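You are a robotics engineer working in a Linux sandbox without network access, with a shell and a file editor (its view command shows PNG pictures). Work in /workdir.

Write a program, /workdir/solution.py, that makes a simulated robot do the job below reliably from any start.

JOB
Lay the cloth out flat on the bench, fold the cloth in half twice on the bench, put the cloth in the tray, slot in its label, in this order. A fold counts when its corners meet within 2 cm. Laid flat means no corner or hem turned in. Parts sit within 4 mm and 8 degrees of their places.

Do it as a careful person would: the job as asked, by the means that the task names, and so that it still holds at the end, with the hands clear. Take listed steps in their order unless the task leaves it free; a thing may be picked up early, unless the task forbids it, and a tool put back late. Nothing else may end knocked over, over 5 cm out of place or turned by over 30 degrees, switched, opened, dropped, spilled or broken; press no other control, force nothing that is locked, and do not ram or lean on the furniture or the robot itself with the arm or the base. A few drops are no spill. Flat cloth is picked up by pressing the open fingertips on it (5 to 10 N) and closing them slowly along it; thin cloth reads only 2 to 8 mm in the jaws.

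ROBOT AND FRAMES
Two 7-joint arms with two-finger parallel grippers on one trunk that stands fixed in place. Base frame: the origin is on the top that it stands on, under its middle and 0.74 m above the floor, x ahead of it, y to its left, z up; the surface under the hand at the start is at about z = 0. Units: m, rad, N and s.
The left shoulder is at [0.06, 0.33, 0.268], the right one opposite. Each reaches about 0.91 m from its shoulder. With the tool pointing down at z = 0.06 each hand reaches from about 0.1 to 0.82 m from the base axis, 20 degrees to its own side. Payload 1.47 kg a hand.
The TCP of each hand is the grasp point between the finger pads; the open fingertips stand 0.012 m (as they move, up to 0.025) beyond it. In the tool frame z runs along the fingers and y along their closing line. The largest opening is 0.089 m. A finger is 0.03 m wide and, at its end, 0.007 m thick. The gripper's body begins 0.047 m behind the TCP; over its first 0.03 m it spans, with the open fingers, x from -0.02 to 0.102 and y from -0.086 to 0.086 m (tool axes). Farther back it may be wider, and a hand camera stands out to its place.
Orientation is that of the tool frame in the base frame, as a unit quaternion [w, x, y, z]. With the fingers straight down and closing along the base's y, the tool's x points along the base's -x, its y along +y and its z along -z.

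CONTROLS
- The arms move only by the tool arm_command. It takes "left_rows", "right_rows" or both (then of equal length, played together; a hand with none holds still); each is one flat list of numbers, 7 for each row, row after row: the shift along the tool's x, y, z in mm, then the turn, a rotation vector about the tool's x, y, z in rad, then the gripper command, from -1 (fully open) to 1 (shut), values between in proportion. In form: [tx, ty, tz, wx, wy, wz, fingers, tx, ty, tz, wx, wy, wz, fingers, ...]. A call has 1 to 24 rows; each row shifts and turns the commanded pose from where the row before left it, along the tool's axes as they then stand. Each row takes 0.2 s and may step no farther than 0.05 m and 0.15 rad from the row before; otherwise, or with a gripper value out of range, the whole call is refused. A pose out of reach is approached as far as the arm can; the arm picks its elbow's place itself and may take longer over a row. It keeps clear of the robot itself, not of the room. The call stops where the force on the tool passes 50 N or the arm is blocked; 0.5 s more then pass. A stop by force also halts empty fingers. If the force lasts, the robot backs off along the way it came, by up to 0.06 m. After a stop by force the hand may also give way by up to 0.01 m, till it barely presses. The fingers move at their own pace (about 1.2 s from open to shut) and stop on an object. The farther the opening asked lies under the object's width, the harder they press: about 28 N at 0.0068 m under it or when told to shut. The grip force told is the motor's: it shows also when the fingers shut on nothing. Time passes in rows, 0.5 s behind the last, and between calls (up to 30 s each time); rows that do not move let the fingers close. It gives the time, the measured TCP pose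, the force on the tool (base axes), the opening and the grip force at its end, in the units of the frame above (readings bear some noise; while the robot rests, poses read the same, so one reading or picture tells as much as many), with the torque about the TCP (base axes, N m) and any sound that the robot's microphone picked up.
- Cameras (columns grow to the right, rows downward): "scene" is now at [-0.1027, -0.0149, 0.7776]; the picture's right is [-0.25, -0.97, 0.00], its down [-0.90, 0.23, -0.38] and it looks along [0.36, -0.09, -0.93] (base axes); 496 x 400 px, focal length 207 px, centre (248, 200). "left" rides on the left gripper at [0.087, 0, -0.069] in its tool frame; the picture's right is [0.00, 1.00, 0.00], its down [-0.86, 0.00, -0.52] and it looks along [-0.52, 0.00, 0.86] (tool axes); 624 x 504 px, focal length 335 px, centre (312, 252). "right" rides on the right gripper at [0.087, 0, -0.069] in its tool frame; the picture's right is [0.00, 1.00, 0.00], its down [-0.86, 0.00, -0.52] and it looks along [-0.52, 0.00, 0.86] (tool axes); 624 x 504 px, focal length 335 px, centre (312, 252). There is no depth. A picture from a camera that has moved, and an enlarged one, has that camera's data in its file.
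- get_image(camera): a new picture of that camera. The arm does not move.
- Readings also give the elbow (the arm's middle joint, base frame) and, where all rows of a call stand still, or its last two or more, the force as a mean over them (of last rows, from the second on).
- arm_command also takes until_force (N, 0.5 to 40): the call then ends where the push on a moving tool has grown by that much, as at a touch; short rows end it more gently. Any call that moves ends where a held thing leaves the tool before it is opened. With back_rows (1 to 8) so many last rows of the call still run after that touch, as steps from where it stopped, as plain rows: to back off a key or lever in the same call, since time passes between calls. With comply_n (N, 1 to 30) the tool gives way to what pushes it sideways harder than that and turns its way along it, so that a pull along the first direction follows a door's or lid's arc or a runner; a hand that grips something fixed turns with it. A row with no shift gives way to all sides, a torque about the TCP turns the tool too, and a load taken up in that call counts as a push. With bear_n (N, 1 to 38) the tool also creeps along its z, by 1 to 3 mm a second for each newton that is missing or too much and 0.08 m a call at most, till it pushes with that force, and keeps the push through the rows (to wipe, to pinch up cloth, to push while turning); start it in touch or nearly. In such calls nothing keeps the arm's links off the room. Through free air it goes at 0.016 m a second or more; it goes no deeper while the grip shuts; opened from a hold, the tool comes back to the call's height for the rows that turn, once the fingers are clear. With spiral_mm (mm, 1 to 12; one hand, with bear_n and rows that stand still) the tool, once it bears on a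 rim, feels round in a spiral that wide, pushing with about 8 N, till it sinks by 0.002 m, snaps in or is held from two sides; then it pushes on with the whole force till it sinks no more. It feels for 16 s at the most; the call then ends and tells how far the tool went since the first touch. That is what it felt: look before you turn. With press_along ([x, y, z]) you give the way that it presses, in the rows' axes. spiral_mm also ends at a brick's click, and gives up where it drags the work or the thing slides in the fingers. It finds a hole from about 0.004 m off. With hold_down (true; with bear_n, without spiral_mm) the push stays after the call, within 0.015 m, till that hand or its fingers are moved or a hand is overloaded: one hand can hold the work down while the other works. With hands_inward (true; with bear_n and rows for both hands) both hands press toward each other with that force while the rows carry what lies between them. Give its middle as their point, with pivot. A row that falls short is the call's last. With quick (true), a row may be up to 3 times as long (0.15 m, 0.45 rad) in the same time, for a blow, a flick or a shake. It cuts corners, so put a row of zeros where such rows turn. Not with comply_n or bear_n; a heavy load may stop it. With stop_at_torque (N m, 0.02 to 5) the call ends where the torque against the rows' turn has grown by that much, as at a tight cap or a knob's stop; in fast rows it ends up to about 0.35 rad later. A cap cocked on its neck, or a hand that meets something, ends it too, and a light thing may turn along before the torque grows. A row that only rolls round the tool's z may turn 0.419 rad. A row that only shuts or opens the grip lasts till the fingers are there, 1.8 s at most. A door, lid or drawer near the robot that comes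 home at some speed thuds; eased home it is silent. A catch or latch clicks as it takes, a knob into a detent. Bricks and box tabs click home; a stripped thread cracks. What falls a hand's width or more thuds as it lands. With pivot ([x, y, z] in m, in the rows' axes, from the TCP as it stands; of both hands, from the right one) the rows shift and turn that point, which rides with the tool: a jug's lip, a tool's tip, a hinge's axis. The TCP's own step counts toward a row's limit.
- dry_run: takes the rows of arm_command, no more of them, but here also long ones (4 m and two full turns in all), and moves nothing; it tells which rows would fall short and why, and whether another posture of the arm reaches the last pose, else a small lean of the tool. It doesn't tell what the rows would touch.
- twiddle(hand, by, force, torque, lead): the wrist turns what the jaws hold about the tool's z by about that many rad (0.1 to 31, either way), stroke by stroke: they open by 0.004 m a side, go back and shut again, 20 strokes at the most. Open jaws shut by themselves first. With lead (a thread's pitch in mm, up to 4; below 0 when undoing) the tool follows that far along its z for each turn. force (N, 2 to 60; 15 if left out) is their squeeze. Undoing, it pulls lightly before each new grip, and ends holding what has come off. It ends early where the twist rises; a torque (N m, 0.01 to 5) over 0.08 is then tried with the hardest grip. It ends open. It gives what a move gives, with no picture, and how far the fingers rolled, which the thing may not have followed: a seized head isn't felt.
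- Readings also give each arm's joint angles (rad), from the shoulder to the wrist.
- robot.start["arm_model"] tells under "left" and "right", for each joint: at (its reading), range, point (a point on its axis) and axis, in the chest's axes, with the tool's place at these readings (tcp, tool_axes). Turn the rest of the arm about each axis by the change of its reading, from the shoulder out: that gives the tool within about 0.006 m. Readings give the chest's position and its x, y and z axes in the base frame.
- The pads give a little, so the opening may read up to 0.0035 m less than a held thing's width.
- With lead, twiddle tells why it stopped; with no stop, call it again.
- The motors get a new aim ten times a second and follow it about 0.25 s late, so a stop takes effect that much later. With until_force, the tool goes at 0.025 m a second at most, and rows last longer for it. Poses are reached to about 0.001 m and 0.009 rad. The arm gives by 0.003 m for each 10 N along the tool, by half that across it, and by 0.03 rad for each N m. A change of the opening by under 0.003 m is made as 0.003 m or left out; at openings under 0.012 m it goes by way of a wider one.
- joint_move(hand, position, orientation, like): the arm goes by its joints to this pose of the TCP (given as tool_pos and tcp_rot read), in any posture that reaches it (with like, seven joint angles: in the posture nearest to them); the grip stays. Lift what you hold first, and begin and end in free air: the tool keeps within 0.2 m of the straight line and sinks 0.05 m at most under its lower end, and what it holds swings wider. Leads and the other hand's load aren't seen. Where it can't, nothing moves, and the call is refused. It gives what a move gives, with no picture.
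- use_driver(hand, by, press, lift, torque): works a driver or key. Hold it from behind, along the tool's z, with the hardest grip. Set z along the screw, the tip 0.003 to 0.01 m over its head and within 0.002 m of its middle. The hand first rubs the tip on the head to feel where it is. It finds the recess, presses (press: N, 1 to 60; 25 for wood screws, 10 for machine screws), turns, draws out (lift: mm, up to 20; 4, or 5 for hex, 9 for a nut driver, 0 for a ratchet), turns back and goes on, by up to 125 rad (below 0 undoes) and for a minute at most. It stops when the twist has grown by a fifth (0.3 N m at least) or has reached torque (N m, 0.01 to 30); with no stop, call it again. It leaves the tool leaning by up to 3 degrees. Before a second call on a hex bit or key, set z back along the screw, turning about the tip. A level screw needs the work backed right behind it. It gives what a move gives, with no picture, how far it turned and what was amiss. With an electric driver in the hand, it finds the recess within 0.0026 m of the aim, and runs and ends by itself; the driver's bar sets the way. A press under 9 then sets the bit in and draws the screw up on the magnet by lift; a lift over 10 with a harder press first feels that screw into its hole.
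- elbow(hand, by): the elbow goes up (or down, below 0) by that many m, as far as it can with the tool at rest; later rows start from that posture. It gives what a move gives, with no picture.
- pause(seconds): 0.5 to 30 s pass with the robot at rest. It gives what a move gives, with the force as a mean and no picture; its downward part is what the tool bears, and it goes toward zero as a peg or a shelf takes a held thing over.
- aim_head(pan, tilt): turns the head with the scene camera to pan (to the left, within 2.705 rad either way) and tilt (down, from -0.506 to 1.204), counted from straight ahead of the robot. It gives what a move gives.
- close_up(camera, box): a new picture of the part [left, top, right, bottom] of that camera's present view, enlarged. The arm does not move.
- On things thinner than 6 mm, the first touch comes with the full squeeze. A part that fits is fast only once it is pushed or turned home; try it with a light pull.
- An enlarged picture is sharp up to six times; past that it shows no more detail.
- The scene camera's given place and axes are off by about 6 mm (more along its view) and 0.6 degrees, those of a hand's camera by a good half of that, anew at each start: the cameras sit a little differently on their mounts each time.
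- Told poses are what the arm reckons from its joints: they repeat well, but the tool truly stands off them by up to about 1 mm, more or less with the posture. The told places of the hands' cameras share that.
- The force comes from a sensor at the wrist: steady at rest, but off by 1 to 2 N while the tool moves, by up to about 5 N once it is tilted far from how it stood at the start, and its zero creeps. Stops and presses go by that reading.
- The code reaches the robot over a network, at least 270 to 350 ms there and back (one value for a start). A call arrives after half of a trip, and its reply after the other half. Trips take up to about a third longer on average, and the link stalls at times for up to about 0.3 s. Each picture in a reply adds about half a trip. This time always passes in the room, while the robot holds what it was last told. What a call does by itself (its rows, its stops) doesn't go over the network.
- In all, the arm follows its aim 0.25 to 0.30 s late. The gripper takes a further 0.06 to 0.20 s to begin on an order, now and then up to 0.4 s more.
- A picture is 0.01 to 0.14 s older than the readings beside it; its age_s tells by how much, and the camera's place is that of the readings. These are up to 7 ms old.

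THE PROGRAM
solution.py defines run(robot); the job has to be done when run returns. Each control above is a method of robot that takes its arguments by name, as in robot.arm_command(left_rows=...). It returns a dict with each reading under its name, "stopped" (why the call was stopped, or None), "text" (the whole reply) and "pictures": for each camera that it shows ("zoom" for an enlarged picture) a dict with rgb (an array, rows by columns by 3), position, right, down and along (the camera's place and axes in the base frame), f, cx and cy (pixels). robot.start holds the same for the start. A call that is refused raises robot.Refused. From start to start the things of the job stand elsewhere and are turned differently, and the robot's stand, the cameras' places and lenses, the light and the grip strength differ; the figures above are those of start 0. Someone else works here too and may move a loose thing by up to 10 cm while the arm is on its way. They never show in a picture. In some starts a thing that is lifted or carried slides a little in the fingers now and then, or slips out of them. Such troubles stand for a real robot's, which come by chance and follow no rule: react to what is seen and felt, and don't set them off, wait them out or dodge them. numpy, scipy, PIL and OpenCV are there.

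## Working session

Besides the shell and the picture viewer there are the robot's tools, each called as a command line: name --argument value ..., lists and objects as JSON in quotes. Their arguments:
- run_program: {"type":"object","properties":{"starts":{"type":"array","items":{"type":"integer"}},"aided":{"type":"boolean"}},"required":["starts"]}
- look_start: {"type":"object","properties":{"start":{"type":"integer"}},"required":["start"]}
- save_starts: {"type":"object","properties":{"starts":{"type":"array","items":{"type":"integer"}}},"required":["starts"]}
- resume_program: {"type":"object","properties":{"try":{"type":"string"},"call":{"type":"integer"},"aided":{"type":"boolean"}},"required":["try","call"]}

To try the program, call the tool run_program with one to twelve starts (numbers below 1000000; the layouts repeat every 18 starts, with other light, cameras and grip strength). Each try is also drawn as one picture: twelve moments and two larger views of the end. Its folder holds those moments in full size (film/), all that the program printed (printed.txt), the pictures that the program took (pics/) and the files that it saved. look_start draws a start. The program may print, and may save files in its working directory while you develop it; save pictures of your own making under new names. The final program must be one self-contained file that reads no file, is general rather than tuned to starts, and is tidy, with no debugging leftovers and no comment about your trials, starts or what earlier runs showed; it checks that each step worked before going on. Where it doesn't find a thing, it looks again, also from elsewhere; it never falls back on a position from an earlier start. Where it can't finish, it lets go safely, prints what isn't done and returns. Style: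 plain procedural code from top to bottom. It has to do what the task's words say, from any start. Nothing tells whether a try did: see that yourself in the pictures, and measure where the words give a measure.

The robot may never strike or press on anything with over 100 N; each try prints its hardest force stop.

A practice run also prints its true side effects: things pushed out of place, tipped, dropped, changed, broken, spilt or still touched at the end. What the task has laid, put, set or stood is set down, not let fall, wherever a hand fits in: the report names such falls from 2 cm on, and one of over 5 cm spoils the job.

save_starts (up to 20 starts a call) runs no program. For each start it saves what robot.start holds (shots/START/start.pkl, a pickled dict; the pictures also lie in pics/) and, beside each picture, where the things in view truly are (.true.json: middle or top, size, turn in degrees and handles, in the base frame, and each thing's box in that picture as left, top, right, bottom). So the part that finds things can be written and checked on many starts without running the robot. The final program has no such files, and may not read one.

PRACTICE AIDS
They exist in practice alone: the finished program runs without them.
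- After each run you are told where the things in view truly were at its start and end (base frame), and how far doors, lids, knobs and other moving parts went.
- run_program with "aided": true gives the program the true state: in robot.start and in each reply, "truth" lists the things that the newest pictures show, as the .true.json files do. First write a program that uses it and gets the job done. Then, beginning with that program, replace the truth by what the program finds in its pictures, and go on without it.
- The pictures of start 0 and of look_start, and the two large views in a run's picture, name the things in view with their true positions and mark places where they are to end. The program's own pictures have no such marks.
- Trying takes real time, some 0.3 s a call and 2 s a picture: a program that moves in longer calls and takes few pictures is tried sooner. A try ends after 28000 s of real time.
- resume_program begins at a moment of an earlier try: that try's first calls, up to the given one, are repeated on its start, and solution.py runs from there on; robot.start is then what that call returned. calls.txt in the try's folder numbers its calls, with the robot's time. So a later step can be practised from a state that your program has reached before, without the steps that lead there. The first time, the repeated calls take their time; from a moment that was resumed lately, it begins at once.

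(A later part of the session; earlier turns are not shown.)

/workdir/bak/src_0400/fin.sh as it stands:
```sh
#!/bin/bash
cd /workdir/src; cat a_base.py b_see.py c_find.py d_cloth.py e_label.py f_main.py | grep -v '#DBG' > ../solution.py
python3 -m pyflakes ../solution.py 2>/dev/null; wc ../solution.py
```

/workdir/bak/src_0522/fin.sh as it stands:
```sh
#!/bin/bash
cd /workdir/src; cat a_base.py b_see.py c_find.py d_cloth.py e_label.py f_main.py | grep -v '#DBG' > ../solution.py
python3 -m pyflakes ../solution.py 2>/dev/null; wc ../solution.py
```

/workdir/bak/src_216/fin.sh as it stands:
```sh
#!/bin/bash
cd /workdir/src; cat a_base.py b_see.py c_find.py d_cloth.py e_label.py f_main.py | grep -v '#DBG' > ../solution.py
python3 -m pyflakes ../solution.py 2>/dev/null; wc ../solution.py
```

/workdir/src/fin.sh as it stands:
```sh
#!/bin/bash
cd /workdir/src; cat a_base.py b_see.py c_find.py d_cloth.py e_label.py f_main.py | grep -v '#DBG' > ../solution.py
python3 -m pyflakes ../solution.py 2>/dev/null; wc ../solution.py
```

run_program --starts '[214,215,216,217,218,219,220,221,222,223,224,225]'

```text
start 214: the program ran to its end; ended at 226 s after 105 calls; force stops 0; side effects: none; picture: runs/217_start214/film.png
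truly, at the start (base frame, m): cloth middle [0.205, -0.676, 0.006], its own corners [[0.342, -0.778, 0.003], [0.343, -0.57, 0.005], [0.054, -0.597, 0.001], [0.067, -0.734, 0.001]], 59% lying open; bench top [0.225, -0.22, 0.0], turned 90.0 degrees; tray top [0.38, 0.01, 0.014], turned 90.0 degrees; label card middle [0.55, -0.03, 0.035], turned 90.0 degrees; tray middle [0.38, 0.01, 0.037], turned 90.0 degrees; fabric project board middle [0.42, 0.01, 0.012], turned 90.0 degrees
truly, at the end (base frame, m): cloth middle [0.382, 0.003, 0.018], its own corners [[0.308, -0.061, 0.015], [0.31, -0.058, 0.018], [0.31, -0.076, 0.018], [0.315, -0.07, 0.015]], 27% lying open; bench top [0.225, -0.22, 0.0], turned 90.0 degrees; tray top [0.38, 0.01, 0.014], turned 90.0 degrees; label card middle [0.27, 0.01, 0.065], turned 90.0 degrees; tray middle [0.379, 0.01, 0.037], turned 90.0 degrees; fabric project board middle [0.42, 0.01, 0.012], turned 90.0 degrees

start 215: the program ran to its end; ended at 240 s after 107 calls; force stops 0; side effects: none; picture: runs/217_start215/film.png
truly, at the start (base frame, m): cloth middle [0.229, -0.706, 0.006], its own corners [[0.383, -0.78, 0.003], [0.343, -0.575, 0.005], [0.065, -0.658, 0.001], [0.105, -0.789, 0.001]], 59% lying open; bench top [0.225, -0.22, 0.0], turned 90.0 degrees; tray top [0.38, 0.01, 0.014], turned 90.0 degrees; label card middle [0.55, -0.03, 0.035], turned 90.0 degrees; fabric project board middle [0.42, 0.01, 0.012], turned 90.0 degrees; tray middle [0.38, 0.01, 0.037], turned 90.0 degrees
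truly, at the end (base frame, m): cloth middle [0.377, 0.015, 0.017], its own corners [[0.301, -0.051, 0.015], [0.301, -0.04, 0.018], [0.298, -0.054, 0.018], [0.308, -0.053, 0.015]], 26% lying open; bench top [0.225, -0.22, 0.0], turned 90.0 degrees; tray top [0.38, 0.01, 0.014], turned 90.0 degrees; label card middle [0.27, 0.011, 0.065], turned 90.0 degrees; tray middle [0.38, 0.01, 0.037], turned 90.0 degrees; fabric project board middle [0.42, 0.01, 0.012], turned 90.0 degrees

start 216: the program ran to its end; ended at 251 s after 116 calls; force stops 0; side effects: none; picture: runs/217_start216/film.png
truly, at the start (base frame, m): cloth middle [0.198, -0.669, 0.006], its own corners [[0.308, -0.799, 0.003], [0.356, -0.597, 0.005], [0.068, -0.557, 0.001], [0.05, -0.694, 0.001]], 60% lying open; bench top [0.225, -0.22, 0.0], turned 90.0 degrees; tray top [0.38, 0.01, 0.014], turned 90.0 degrees; label card middle [0.55, -0.03, 0.035], turned 90.0 degrees
truly, at the end (base frame, m): cloth middle [0.378, 0.013, 0.018], its own corners [[0.302, -0.055, 0.015], [0.305, -0.043, 0.018], [0.303, -0.06, 0.018], [0.306, -0.057, 0.015]], 25% lying open; bench top [0.225, -0.22, 0.0], turned 90.0 degrees; tray top [0.38, 0.01, 0.014], turned 90.0 degrees; label card middle [0.27, 0.01, 0.065], turned 90.0 degrees; tray middle [0.379, 0.01, 0.037], turned 90.0 degrees; fabric project board middle [0.419, 0.01, 0.012], turned 90.0 degrees
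Trying again: the fingers did not catch the whole fold.

start 217: the program ran to its end; ended at 274 s after 125 calls; force stops 0; side effects: none; picture: runs/217_start217/film.png
truly, at the start (base frame, m): cloth middle [0.209, -0.663, 0.006], its own corners [[0.367, -0.728, 0.003], [0.316, -0.526, 0.005], [0.043, -0.624, 0.001], [0.09, -0.754, 0.001]], 60% lying open; bench top [0.225, -0.22, 0.0], turned 90.0 degrees; tray top [0.38, 0.01, 0.014], turned 90.0 degrees; label card middle [0.55, -0.03, 0.035], turned 90.0 degrees; tray middle [0.38, 0.01, 0.037], turned 90.0 degrees; fabric project board middle [0.42, 0.01, 0.012], turned 90.0 degrees
truly, at the end (base frame, m): cloth middle [0.379, 0.012, 0.017], its own corners [[0.302, -0.057, 0.015], [0.306, -0.045, 0.018], [0.304, -0.061, 0.018], [0.311, -0.062, 0.015]], 26% lying open; bench top [0.225, -0.22, 0.0], turned 90.0 degrees; tray top [0.38, 0.01, 0.014], turned 90.0 degrees; label card middle [0.272, 0.009, 0.065], turned 90.0 degrees; tray middle [0.38, 0.01, 0.037], turned 90.0 degrees; fabric project board middle [0.42, 0.01, 0.012], turned 90.0 degrees

start 218: the program ran to its end; ended at 328 s after 143 calls; force stops 0; side effects: none; picture: runs/217_start218/film.png
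truly, at the start (base frame, m): cloth middle [0.197, -0.636, 0.006], its own corners [[0.326, -0.749, 0.003], [0.343, -0.542, 0.005], [0.053, -0.545, 0.001], [0.055, -0.684, 0.001]], 59% lying open; bench top [0.225, -0.22, 0.0], turned 90.0 degrees; tray top [0.38, 0.01, 0.014], turned 90.0 degrees; label card middle [0.55, -0.03, 0.035], turned 90.0 degrees; tray middle [0.38, 0.01, 0.037], turned 90.0 degrees; fabric project board middle [0.42, 0.01, 0.012], turned 90.0 degrees
truly, at the end (base frame, m): cloth middle [0.381, 0.013, 0.018], its own corners [[0.309, -0.057, 0.015], [0.314, -0.05, 0.018], [0.299, -0.057, 0.015], [0.318, -0.058, 0.015]], 27% lying open; bench top [0.225, -0.22, 0.0], turned 90.0 degrees; tray top [0.38, 0.01, 0.014], turned 90.0 degrees; label card middle [0.27, 0.009, 0.065], turned 90.0 degrees; tray middle [0.379, 0.01, 0.037], turned 90.0 degrees; fabric project board middle [0.42, 0.01, 0.012], turned 90.0 degrees

start 219: the program ran to its end; ended at 269 s after 126 calls; force stops 0; side effects: none; picture: runs/217_start219/film.png
truly, at the start (base frame, m): cloth middle [0.294, -0.287, 0.006], its own corners [[0.414, -0.409, 0.003], [0.447, -0.204, 0.005], [0.157, -0.186, 0.001], [0.149, -0.324, 0.001]], 60% lying open; bench top [0.225, 0.18, 0.0], turned 90.0 degrees; tray top [0.38, 0.41, 0.014], turned 90.0 degrees; label card middle [0.55, 0.37, 0.035], turned 90.0 degrees; tray middle [0.38, 0.41, 0.037], turned 90.0 degrees
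truly, at the end (base frame, m): cloth middle [0.378, 0.403, 0.02], its own corners [[0.312, 0.336, 0.015], [0.312, 0.354, 0.018], [0.305, 0.317, 0.015], [0.321, 0.324, 0.015]], 27% lying open; bench top [0.225, 0.18, 0.0], turned 90.0 degrees; tray top [0.379, 0.41, 0.014], turned 90.0 degrees; label card middle [0.271, 0.41, 0.065], turned 90.0 degrees; tray middle [0.379, 0.41, 0.037], turned 90.0 degrees; fabric project board middle [0.419, 0.41, 0.012], turned 90.0 degrees
Trying again: the fingers did not catch the whole fold.
Trying again: the fingers did not catch the whole fold.

start 220: the program ran to its end; ended at 277 s after 129 calls; force stops 0; side effects: none; picture: runs/217_start220/film.png
truly, at the start (base frame, m): cloth middle [0.213, -0.71, 0.006], its own corners [[0.334, -0.832, 0.003], [0.365, -0.625, 0.005], [0.075, -0.61, 0.001], [0.068, -0.747, 0.001]], 59% lying open; bench top [0.225, -0.22, 0.0], turned 90.0 degrees; tray top [0.38, 0.01, 0.014], turned 90.0 degrees; label card middle [0.55, -0.03, 0.035], turned 90.0 degrees; tray middle [0.38, 0.01, 0.037], turned 90.0 degrees; fabric project board middle [0.42, 0.01, 0.012], turned 90.0 degrees
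truly, at the end (base frame, m): cloth middle [0.381, 0.021, 0.018], its own corners [[0.305, -0.051, 0.015], [0.305, -0.026, 0.018], [0.3, -0.049, 0.017], [0.312, -0.047, 0.016]], 25% lying open; bench top [0.225, -0.22, 0.0], turned 90.0 degrees; tray top [0.379, 0.01, 0.014], turned 90.0 degrees; label card middle [0.27, 0.01, 0.065], turned 90.0 degrees; tray middle [0.379, 0.01, 0.037], turned 90.0 degrees; fabric project board middle [0.419, 0.01, 0.012], turned 90.0 degrees
Trying again: the fingers did not catch the whole fold.
Trying again: the fingers did not catch the whole fold.

start 221: the program ran to its end; ended at 243 s after 107 calls; force stops 0; side effects: none; picture: runs/217_start221/film.png
truly, at the start (base frame, m): cloth middle [0.219, -0.745, 0.006], its own corners [[0.356, -0.848, 0.003], [0.357, -0.639, 0.005], [0.068, -0.665, 0.001], [0.081, -0.803, 0.001]], 60% lying open; bench top [0.225, -0.22, 0.0], turned 90.0 degrees; tray top [0.38, 0.01, 0.014], turned 90.0 degrees; label card middle [0.55, -0.03, 0.035], turned 90.0 degrees; tray middle [0.38, 0.01, 0.037], turned 90.0 degrees; fabric project board middle [0.42, 0.01, 0.012], turned 90.0 degrees
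truly, at the end (base frame, m): cloth middle [0.376, 0.001, 0.018], its own corners [[0.311, -0.064, 0.015], [0.305, -0.054, 0.018], [0.304, -0.082, 0.015], [0.317, -0.081, 0.015]], 27% lying open; bench top [0.225, -0.22, 0.0], turned 90.0 degrees; tray top [0.38, 0.01, 0.014], turned 90.0 degrees; label card middle [0.272, 0.01, 0.065], turned 90.0 degrees; tray middle [0.379, 0.01, 0.037], turned 90.0 degrees; fabric project board middle [0.42, 0.01, 0.012], turned 90.0 degrees

start 222: the program ran to its end; ended at 279 s after 123 calls; force stops 0; side effects: none; picture: runs/217_start222/film.png
truly, at the start (base frame, m): cloth middle [0.229, -0.733, 0.006], its own corners [[0.345, -0.859, 0.003], [0.385, -0.655, 0.005], [0.096, -0.626, 0.001], [0.083, -0.764, 0.001]], 60% lying open; bench top [0.225, -0.22, 0.0], turned 90.0 degrees; tray top [0.38, 0.01, 0.014], turned 90.0 degrees; label card middle [0.55, -0.03, 0.035], turned 90.0 degrees; tray middle [0.38, 0.01, 0.037], turned 90.0 degrees; fabric project board middle [0.42, 0.01, 0.012], turned 90.0 degrees
truly, at the end (base frame, m): cloth middle [0.378, 0.015, 0.018], its own corners [[0.304, -0.054, 0.015], [0.3, -0.04, 0.018], [0.294, -0.051, 0.015], [0.312, -0.055, 0.015]], 26% lying open; bench top [0.225, -0.22, 0.0], turned 90.0 degrees; tray top [0.38, 0.01, 0.014], turned 90.0 degrees; label card middle [0.271, 0.009, 0.065], turned 90.0 degrees; tray middle [0.379, 0.01, 0.037], turned 90.0 degrees; fabric project board middle [0.42, 0.01, 0.012], turned 90.0 degrees

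start 223: the program ran to its end; ended at 238 s after 106 calls; force stops 0; side effects: none; picture: runs/217_start223/film.png
truly, at the start (base frame, m): cloth middle [0.292, -0.7, 0.006], its own corners [[0.433, -0.796, 0.003], [0.425, -0.588, 0.005], [0.137, -0.628, 0.001], [0.157, -0.765, 0.001]], 59% lying open; bench top [0.225, -0.22, 0.0], turned 90.0 degrees; tray top [0.38, 0.01, 0.014], turned 90.0 degrees; label card middle [0.55, -0.03, 0.035], turned 90.0 degrees; tray middle [0.38, 0.01, 0.037], turned 90.0 degrees; fabric project board middle [0.42, 0.01, 0.012], turned 90.0 degrees
truly, at the end (base frame, m): cloth middle [0.375, 0.014, 0.018], its own corners [[0.306, -0.053, 0.015], [0.302, -0.044, 0.018], [0.299, -0.069, 0.015], [0.305, -0.05, 0.015]], 28% lying open; bench top [0.225, -0.22, 0.0], turned 90.0 degrees; tray top [0.38, 0.01, 0.014], turned 90.0 degrees; label card middle [0.27, 0.01, 0.065], turned 90.0 degrees; tray middle [0.38, 0.01, 0.037], turned 90.0 degrees; fabric project board middle [0.42, 0.01, 0.012], turned 90.0 degrees

start 224: the program ran to its end; ended at 233 s after 106 calls; force stops 0; side effects: none; picture: runs/217_start224/film.png
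truly, at the start (base frame, m): cloth middle [0.24, -0.714, 0.006], its own corners [[0.379, -0.815, 0.003], [0.378, -0.607, 0.005], [0.088, -0.636, 0.001], [0.103, -0.774, 0.001]], 59% lying open; bench top [0.225, -0.22, 0.0], turned 90.0 degrees; tray top [0.38, 0.01, 0.014], turned 90.0 degrees; label card middle [0.55, -0.03, 0.035], turned 90.0 degrees; tray middle [0.38, 0.01, 0.037], turned 90.0 degrees; fabric project board middle [0.42, 0.01, 0.012], turned 90.0 degrees
truly, at the end (base frame, m): cloth middle [0.38, 0.003, 0.018], its own corners [[0.307, -0.062, 0.018], [0.306, -0.059, 0.02], [0.307, -0.081, 0.019], [0.326, -0.073, 0.015]], 28% lying open; bench top [0.225, -0.22, 0.0], turned 90.0 degrees; tray top [0.379, 0.01, 0.014], turned 90.0 degrees; label card middle [0.271, 0.01, 0.065], turned 90.0 degrees; tray middle [0.378, 0.01, 0.037], turned 90.0 degrees; fabric project board middle [0.419, 0.01, 0.012], turned 90.0 degrees

start 225: the program ran to its end; ended at 240 s after 105 calls; force stops 0; side effects: none; picture: runs/217_start225/film.png
truly, at the start (base frame, m): cloth middle [0.208, -0.737, 0.006], its own corners [[0.337, -0.85, 0.003], [0.354, -0.642, 0.005], [0.063, -0.646, 0.001], [0.066, -0.785, 0.001]], 60% lying open; bench top [0.225, -0.22, 0.0], turned 90.0 degrees; tray top [0.38, 0.01, 0.014], turned 90.0 degrees; label card middle [0.55, -0.03, 0.035], turned 90.0 degrees; fabric project board middle [0.42, 0.01, 0.012], turned 90.0 degrees; tray middle [0.38, 0.01, 0.037], turned 90.0 degrees
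truly, at the end (base frame, m): cloth middle [0.379, 0.015, 0.017], its own corners [[0.308, -0.057, 0.015], [0.302, -0.044, 0.018], [0.298, -0.053, 0.015], [0.315, -0.056, 0.016]], 27% lying open; bench top [0.225, -0.22, 0.0], turned 90.0 degrees; tray top [0.379, 0.01, 0.014], turned 90.0 degrees; label card middle [0.27, 0.01, 0.065], turned 90.0 degrees; tray middle [0.379, 0.01, 0.037], turned 90.0 degrees; fabric project board middle [0.419, 0.01, 0.012], turned 90.0 degrees
```

```bash
cd /workdir; rm -rf bak/src_217; cp -r src bak/src_217; cp bak/src_216/*.py src/; src/fin.sh; cmp solution.py bak/sol_216.py && echo same
```

```text
 1110  6475 50073 ../solution.py
same
```

run_program --starts '[226,227,228,229,230,231,232,233,234,235,236,237]'

```text
start 226: the program ran to its end; ended at 243 s after 106 calls; force stops 0; side effects: none; picture: runs/218_start226/film.png
truly, at the start (base frame, m): cloth middle [0.184, -0.716, 0.006], its own corners [[0.318, -0.822, 0.003], [0.325, -0.614, 0.005], [0.035, -0.633, 0.001], [0.044, -0.772, 0.001]], 60% lying open; bench top [0.225, -0.22, 0.0], turned 90.0 degrees; tray top [0.38, 0.01, 0.014], turned 90.0 degrees; label card middle [0.55, -0.03, 0.035], turned 90.0 degrees; tray middle [0.38, 0.01, 0.037], turned 90.0 degrees; fabric project board middle [0.42, 0.01, 0.012], turned 90.0 degrees
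truly, at the end (base frame, m): cloth middle [0.388, 0.019, 0.018], its own corners [[0.307, -0.047, 0.023], [0.328, -0.055, 0.018], [0.324, -0.057, 0.017], [0.324, -0.052, 0.015]], 26% lying open; bench top [0.225, -0.22, 0.0], turned 90.0 degrees; tray top [0.38, 0.01, 0.014], turned 90.0 degrees; label card middle [0.272, 0.01, 0.065], turned 90.0 degrees; tray middle [0.38, 0.01, 0.037], turned 90.0 degrees; fabric project board middle [0.42, 0.01, 0.012], turned 90.0 degrees

start 227: the program ran to its end; ended at 238 s after 109 calls; force stops 0; side effects: none; picture: runs/218_start227/film.png
truly, at the start (base frame, m): cloth middle [0.179, -0.651, 0.006], its own corners [[0.299, -0.772, 0.003], [0.332, -0.567, 0.005], [0.042, -0.549, 0.001], [0.033, -0.686, 0.001]], 60% lying open; bench top [0.225, -0.22, 0.0], turned 90.0 degrees; tray top [0.38, 0.01, 0.014], turned 90.0 degrees; label card middle [0.55, -0.03, 0.035], turned 90.0 degrees; tray middle [0.38, 0.01, 0.037], turned 90.0 degrees; fabric project board middle [0.42, 0.01, 0.012], turned 90.0 degrees
truly, at the end (base frame, m): cloth middle [0.383, 0.016, 0.018], its own corners [[0.312, -0.059, 0.015], [0.319, -0.052, 0.018], [0.318, -0.066, 0.016], [0.325, -0.059, 0.015]], 26% lying open; bench top [0.225, -0.22, 0.0], turned 90.0 degrees; tray top [0.379, 0.01, 0.014], turned 90.0 degrees; label card middle [0.269, 0.01, 0.065], turned 90.0 degrees; tray middle [0.379, 0.01, 0.037], turned 90.0 degrees; fabric project board middle [0.419, 0.01, 0.012], turned 90.0 degrees

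start 228: the program ran to its end; ended at 270 s after 125 calls; force stops 0; side effects: none; picture: runs/218_start228/film.png
truly, at the start (base frame, m): cloth middle [0.183, -0.711, 0.006], its own corners [[0.309, -0.827, 0.003], [0.332, -0.62, 0.005], [0.041, -0.617, 0.001], [0.04, -0.755, 0.001]], 60% lying open; bench top [0.225, -0.22, 0.0], turned 90.0 degrees; tray top [0.38, 0.01, 0.014], turned 90.0 degrees; label card middle [0.55, -0.03, 0.035], turned 90.0 degrees; tray middle [0.38, 0.01, 0.037], turned 90.0 degrees; fabric project board middle [0.42, 0.01, 0.012], turned 90.0 degrees
truly, at the end (base frame, m): cloth middle [0.371, 0.011, 0.018], its own corners [[0.292, -0.052, 0.015], [0.288, -0.035, 0.017], [0.286, -0.05, 0.017], [0.301, -0.052, 0.016]], 25% lying open; bench top [0.225, -0.22, 0.0], turned 90.0 degrees; tray top [0.378, 0.01, 0.014], turned 90.0 degrees; label card middle [0.269, 0.011, 0.065], turned 90.0 degrees; tray middle [0.378, 0.01, 0.037], turned 90.0 degrees; fabric project board middle [0.418, 0.01, 0.012], turned 90.0 degrees
Trying again: the fingers did not catch the whole fold.
Trying again: the left hand did not get there (stopped in row 6 (left hand): the held thing left the tool; the commanded pose is now the measured one).

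start 229: the program ran to its end; ended at 267 s after 119 calls; force stops 0; side effects: none; picture: runs/218_start229/film.png
truly, at the start (base frame, m): cloth middle [0.228, -0.731, 0.006], its own corners [[0.337, -0.863, 0.003], [0.387, -0.66, 0.005], [0.101, -0.62, 0.001], [0.08, -0.756, 0.001]], 60% lying open; bench top [0.225, -0.22, 0.0], turned 90.0 degrees; tray top [0.38, 0.01, 0.014], turned 90.0 degrees; label card middle [0.55, -0.03, 0.035], turned 90.0 degrees; fabric project board middle [0.42, 0.01, 0.012], turned 90.0 degrees; tray middle [0.38, 0.01, 0.037], turned 90.0 degrees
truly, at the end (base frame, m): cloth middle [0.384, 0.012, 0.018], its own corners [[0.309, -0.061, 0.015], [0.323, -0.058, 0.019], [0.318, -0.066, 0.017], [0.321, -0.062, 0.015]], 26% lying open; bench top [0.225, -0.22, 0.0], turned 90.0 degrees; tray top [0.379, 0.01, 0.014], turned 90.0 degrees; label card middle [0.269, 0.009, 0.065], turned 90.0 degrees; tray middle [0.378, 0.01, 0.037], turned 90.0 degrees; fabric project board middle [0.419, 0.01, 0.012], turned 90.0 degrees
Trying again: the left hand did not get there (stopped in row 5 (left hand): the held thing left the tool; the commanded pose is now the measured one).

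start 230: the program ran to its end; ended at 240 s after 106 calls; force stops 0; side effects: none; picture: runs/218_start230/film.png
truly, at the start (base frame, m): cloth middle [0.192, -0.7, 0.006], its own corners [[0.328, -0.806, 0.003], [0.333, -0.597, 0.005], [0.043, -0.617, 0.001], [0.053, -0.755, 0.001]], 59% lying open; bench top [0.225, -0.22, 0.0], turned 90.0 degrees; tray top [0.38, 0.01, 0.014], turned 90.0 degrees; label card middle [0.55, -0.03, 0.035], turned 90.0 degrees; tray middle [0.38, 0.01, 0.037], turned 90.0 degrees; fabric project board middle [0.42, 0.01, 0.012], turned 90.0 degrees
truly, at the end (base frame, m): cloth middle [0.371, 0.008, 0.018], its own corners [[0.292, -0.048, 0.015], [0.287, -0.036, 0.017], [0.28, -0.049, 0.016], [0.296, -0.046, 0.016]], 27% lying open; bench top [0.225, -0.22, 0.0], turned 90.0 degrees; tray top [0.379, 0.01, 0.014], turned 90.0 degrees; label card middle [0.271, 0.01, 0.065], turned 90.0 degrees; tray middle [0.379, 0.01, 0.037], turned 90.0 degrees; fabric project board middle [0.419, 0.01, 0.012], turned 90.0 degrees

start 231: the program ran to its end; ended at 266 s after 119 calls; force stops 0; side effects: none; picture: runs/218_start231/film.png
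truly, at the start (base frame, m): cloth middle [0.222, -0.624, 0.006], its own corners [[0.36, -0.726, 0.003], [0.36, -0.518, 0.005], [0.071, -0.545, 0.001], [0.084, -0.682, 0.001]], 60% lying open; bench top [0.225, -0.22, 0.0], turned 90.0 degrees; tray top [0.38, 0.01, 0.014], turned 90.0 degrees; label card middle [0.55, -0.03, 0.035], turned 90.0 degrees; tray middle [0.38, 0.01, 0.037], turned 90.0 degrees; fabric project board middle [0.42, 0.01, 0.012], turned 90.0 degrees
truly, at the end (base frame, m): cloth middle [0.383, 0.007, 0.018], its own corners [[0.318, -0.068, 0.015], [0.304, -0.044, 0.016], [0.313, -0.078, 0.015], [0.33, -0.068, 0.016]], 28% lying open; bench top [0.225, -0.22, 0.0], turned 90.0 degrees; tray top [0.38, 0.01, 0.014], turned 90.0 degrees; label card middle [0.272, 0.009, 0.065], turned 90.0 degrees; tray middle [0.38, 0.01, 0.037], turned 90.0 degrees; fabric project board middle [0.42, 0.01, 0.012], turned 90.0 degrees
Trying again: the fingers did not catch the whole fold.

start 232: the program ran to its end; ended at 237 s after 108 calls; force stops 0; side effects: none; picture: runs/218_start232/film.png
truly, at the start (base frame, m): cloth middle [0.205, -0.676, 0.006], its own corners [[0.342, -0.778, 0.003], [0.343, -0.57, 0.005], [0.054, -0.597, 0.001], [0.067, -0.734, 0.001]], 59% lying open; bench top [0.225, -0.22, 0.0], turned 90.0 degrees; tray top [0.38, 0.01, 0.014], turned 90.0 degrees; label card middle [0.55, -0.03, 0.035], turned 90.0 degrees; tray middle [0.38, 0.01, 0.037], turned 90.0 degrees; fabric project board middle [0.42, 0.01, 0.012], turned 90.0 degrees
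truly, at the end (base frame, m): cloth middle [0.38, 0.017, 0.018], its own corners [[0.302, -0.047, 0.015], [0.307, -0.043, 0.018], [0.306, -0.053, 0.017], [0.309, -0.048, 0.016]], 26% lying open; bench top [0.225, -0.22, 0.0], turned 90.0 degrees; tray top [0.38, 0.01, 0.014], turned 90.0 degrees; label card middle [0.27, 0.01, 0.065], turned 90.0 degrees; tray middle [0.38, 0.01, 0.037], turned 90.0 degrees; fabric project board middle [0.42, 0.01, 0.012], turned 90.0 degrees

start 233: the program ran to its end; ended at 276 s after 122 calls; force stops 0; side effects: none; picture: runs/218_start233/film.png
truly, at the start (base frame, m): cloth middle [0.229, -0.706, 0.006], its own corners [[0.383, -0.78, 0.003], [0.343, -0.575, 0.005], [0.065, -0.658, 0.001], [0.105, -0.789, 0.001]], 59% lying open; bench top [0.225, -0.22, 0.0], turned 90.0 degrees; tray top [0.38, 0.01, 0.014], turned 90.0 degrees; label card middle [0.55, -0.03, 0.035], turned 90.0 degrees; tray middle [0.38, 0.01, 0.037], turned 90.0 degrees; fabric project board middle [0.42, 0.01, 0.012], turned 90.0 degrees
truly, at the end (base frame, m): cloth middle [0.378, 0.015, 0.018], its own corners [[0.298, -0.046, 0.015], [0.301, -0.04, 0.018], [0.3, -0.053, 0.016], [0.308, -0.051, 0.015]], 26% lying open; bench top [0.225, -0.22, 0.0], turned 90.0 degrees; tray top [0.38, 0.01, 0.014], turned 90.0 degrees; label card middle [0.27, 0.01, 0.065], turned 90.0 degrees; tray middle [0.379, 0.01, 0.037], turned 90.0 degrees; fabric project board middle [0.42, 0.01, 0.012], turned 90.0 degrees

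start 234: the program ran to its end; ended at 239 s after 109 calls; force stops 0; side effects: none; picture: runs/218_start234/film.png
truly, at the start (base frame, m): cloth middle [0.198, -0.669, 0.006], its own corners [[0.308, -0.799, 0.003], [0.356, -0.597, 0.005], [0.068, -0.557, 0.001], [0.05, -0.694, 0.001]], 60% lying open; bench top [0.225, -0.22, 0.0], turned 90.0 degrees; tray top [0.38, 0.01, 0.014], turned 90.0 degrees; label card middle [0.55, -0.03, 0.035], turned 90.0 degrees; tray middle [0.38, 0.01, 0.037], turned 90.0 degrees; fabric project board middle [0.42, 0.01, 0.012], turned 90.0 degrees
truly, at the end (base frame, m): cloth middle [0.385, 0.015, 0.018], its own corners [[0.317, -0.056, 0.015], [0.313, -0.049, 0.017], [0.307, -0.056, 0.016], [0.322, -0.055, 0.016]], 27% lying open; bench top [0.225, -0.22, 0.0], turned 90.0 degrees; tray top [0.38, 0.01, 0.014], turned 90.0 degrees; label card middle [0.272, 0.01, 0.065], turned 90.0 degrees; tray middle [0.379, 0.01, 0.037], turned 90.0 degrees; fabric project board middle [0.42, 0.01, 0.012], turned 90.0 degrees

start 235: the program ran to its end; ended at 545 s after 230 calls; force stops 0; side effects: none; picture: runs/218_start235/film.png
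truly, at the start (base frame, m): cloth middle [0.209, -0.663, 0.006], its own corners [[0.367, -0.728, 0.003], [0.316, -0.526, 0.005], [0.043, -0.624, 0.001], [0.09, -0.754, 0.001]], 60% lying open; bench top [0.225, -0.22, 0.0], turned 90.0 degrees; tray top [0.38, 0.01, 0.014], turned 90.0 degrees; label card middle [0.55, -0.03, 0.035], turned 90.0 degrees; tray middle [0.38, 0.01, 0.037], turned 90.0 degrees; fabric project board middle [0.42, 0.01, 0.012], turned 90.0 degrees
truly, at the end (base frame, m): cloth middle [0.378, 0.015, 0.018], its own corners [[0.307, -0.056, 0.017], [0.306, -0.056, 0.019], [0.287, -0.049, 0.015], [0.337, -0.061, 0.015]], 27% lying open; bench top [0.225, -0.22, 0.0], turned 90.0 degrees; tray top [0.38, 0.01, 0.014], turned 90.0 degrees; label card middle [0.27, 0.01, 0.065], turned 90.0 degrees; tray middle [0.38, 0.01, 0.037], turned 90.0 degrees; fabric project board middle [0.42, 0.01, 0.012], turned 90.0 degrees
Trying again: the middle of the strip could not be gripped.

start 236: the program ran to its end; ended at 482 s after 229 calls; force stops 0; side effects: none; picture: runs/218_start236/film.png
truly, at the start (base frame, m): cloth middle [0.197, -0.636, 0.006], its own corners [[0.326, -0.749, 0.003], [0.343, -0.542, 0.005], [0.053, -0.545, 0.001], [0.055, -0.684, 0.001]], 59% lying open; bench top [0.225, -0.22, 0.0], turned 90.0 degrees; tray top [0.38, 0.01, 0.014], turned 90.0 degrees; label card middle [0.55, -0.03, 0.035], turned 90.0 degrees; tray middle [0.38, 0.01, 0.037], turned 90.0 degrees; fabric project board middle [0.42, 0.01, 0.012], turned 90.0 degrees
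truly, at the end (base frame, m): cloth middle [0.37, -0.003, 0.019], its own corners [[0.279, -0.025, 0.015], [0.287, -0.035, 0.016], [0.293, -0.088, 0.016], [0.311, -0.087, 0.015]], 30% lying open; bench top [0.225, -0.22, 0.0], turned 90.0 degrees; tray top [0.38, 0.01, 0.014], turned 90.0 degrees; label card middle [0.272, 0.008, 0.065], turned -90.0 degrees; tray middle [0.38, 0.01, 0.037], turned 90.0 degrees; fabric project board middle [0.42, 0.01, 0.012], turned 90.0 degrees
Trying again: the left hand did not get there (stopped in row 12 (left hand): the held thing left the tool; the commanded pose is now the measured one).

start 237: the program ran to its end; ended at 228 s after 105 calls; force stops 0; side effects: none; picture: runs/218_start237/film.png
truly, at the start (base frame, m): cloth middle [0.294, -0.287, 0.006], its own corners [[0.414, -0.409, 0.003], [0.447, -0.204, 0.005], [0.156, -0.186, 0.001], [0.148, -0.324, 0.001]], 60% lying open; bench top [0.225, 0.18, 0.0], turned 90.0 degrees; tray top [0.38, 0.41, 0.014], turned 90.0 degrees; label card middle [0.55, 0.37, 0.035], turned 90.0 degrees; tray middle [0.38, 0.41, 0.037], turned 90.0 degrees; fabric project board middle [0.42, 0.41, 0.012], turned 90.0 degrees
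truly, at the end (base frame, m): cloth middle [0.373, 0.411, 0.018], its own corners [[0.295, 0.348, 0.015], [0.305, 0.355, 0.018], [0.294, 0.337, 0.018], [0.304, 0.343, 0.015]], 27% lying open; bench top [0.225, 0.18, 0.0], turned 90.0 degrees; tray top [0.379, 0.41, 0.014], turned 90.0 degrees; label card middle [0.269, 0.411, 0.065], turned 90.0 degrees; tray middle [0.379, 0.41, 0.037], turned 90.0 degrees; fabric project board middle [0.419, 0.41, 0.012], turned 90.0 degrees
```

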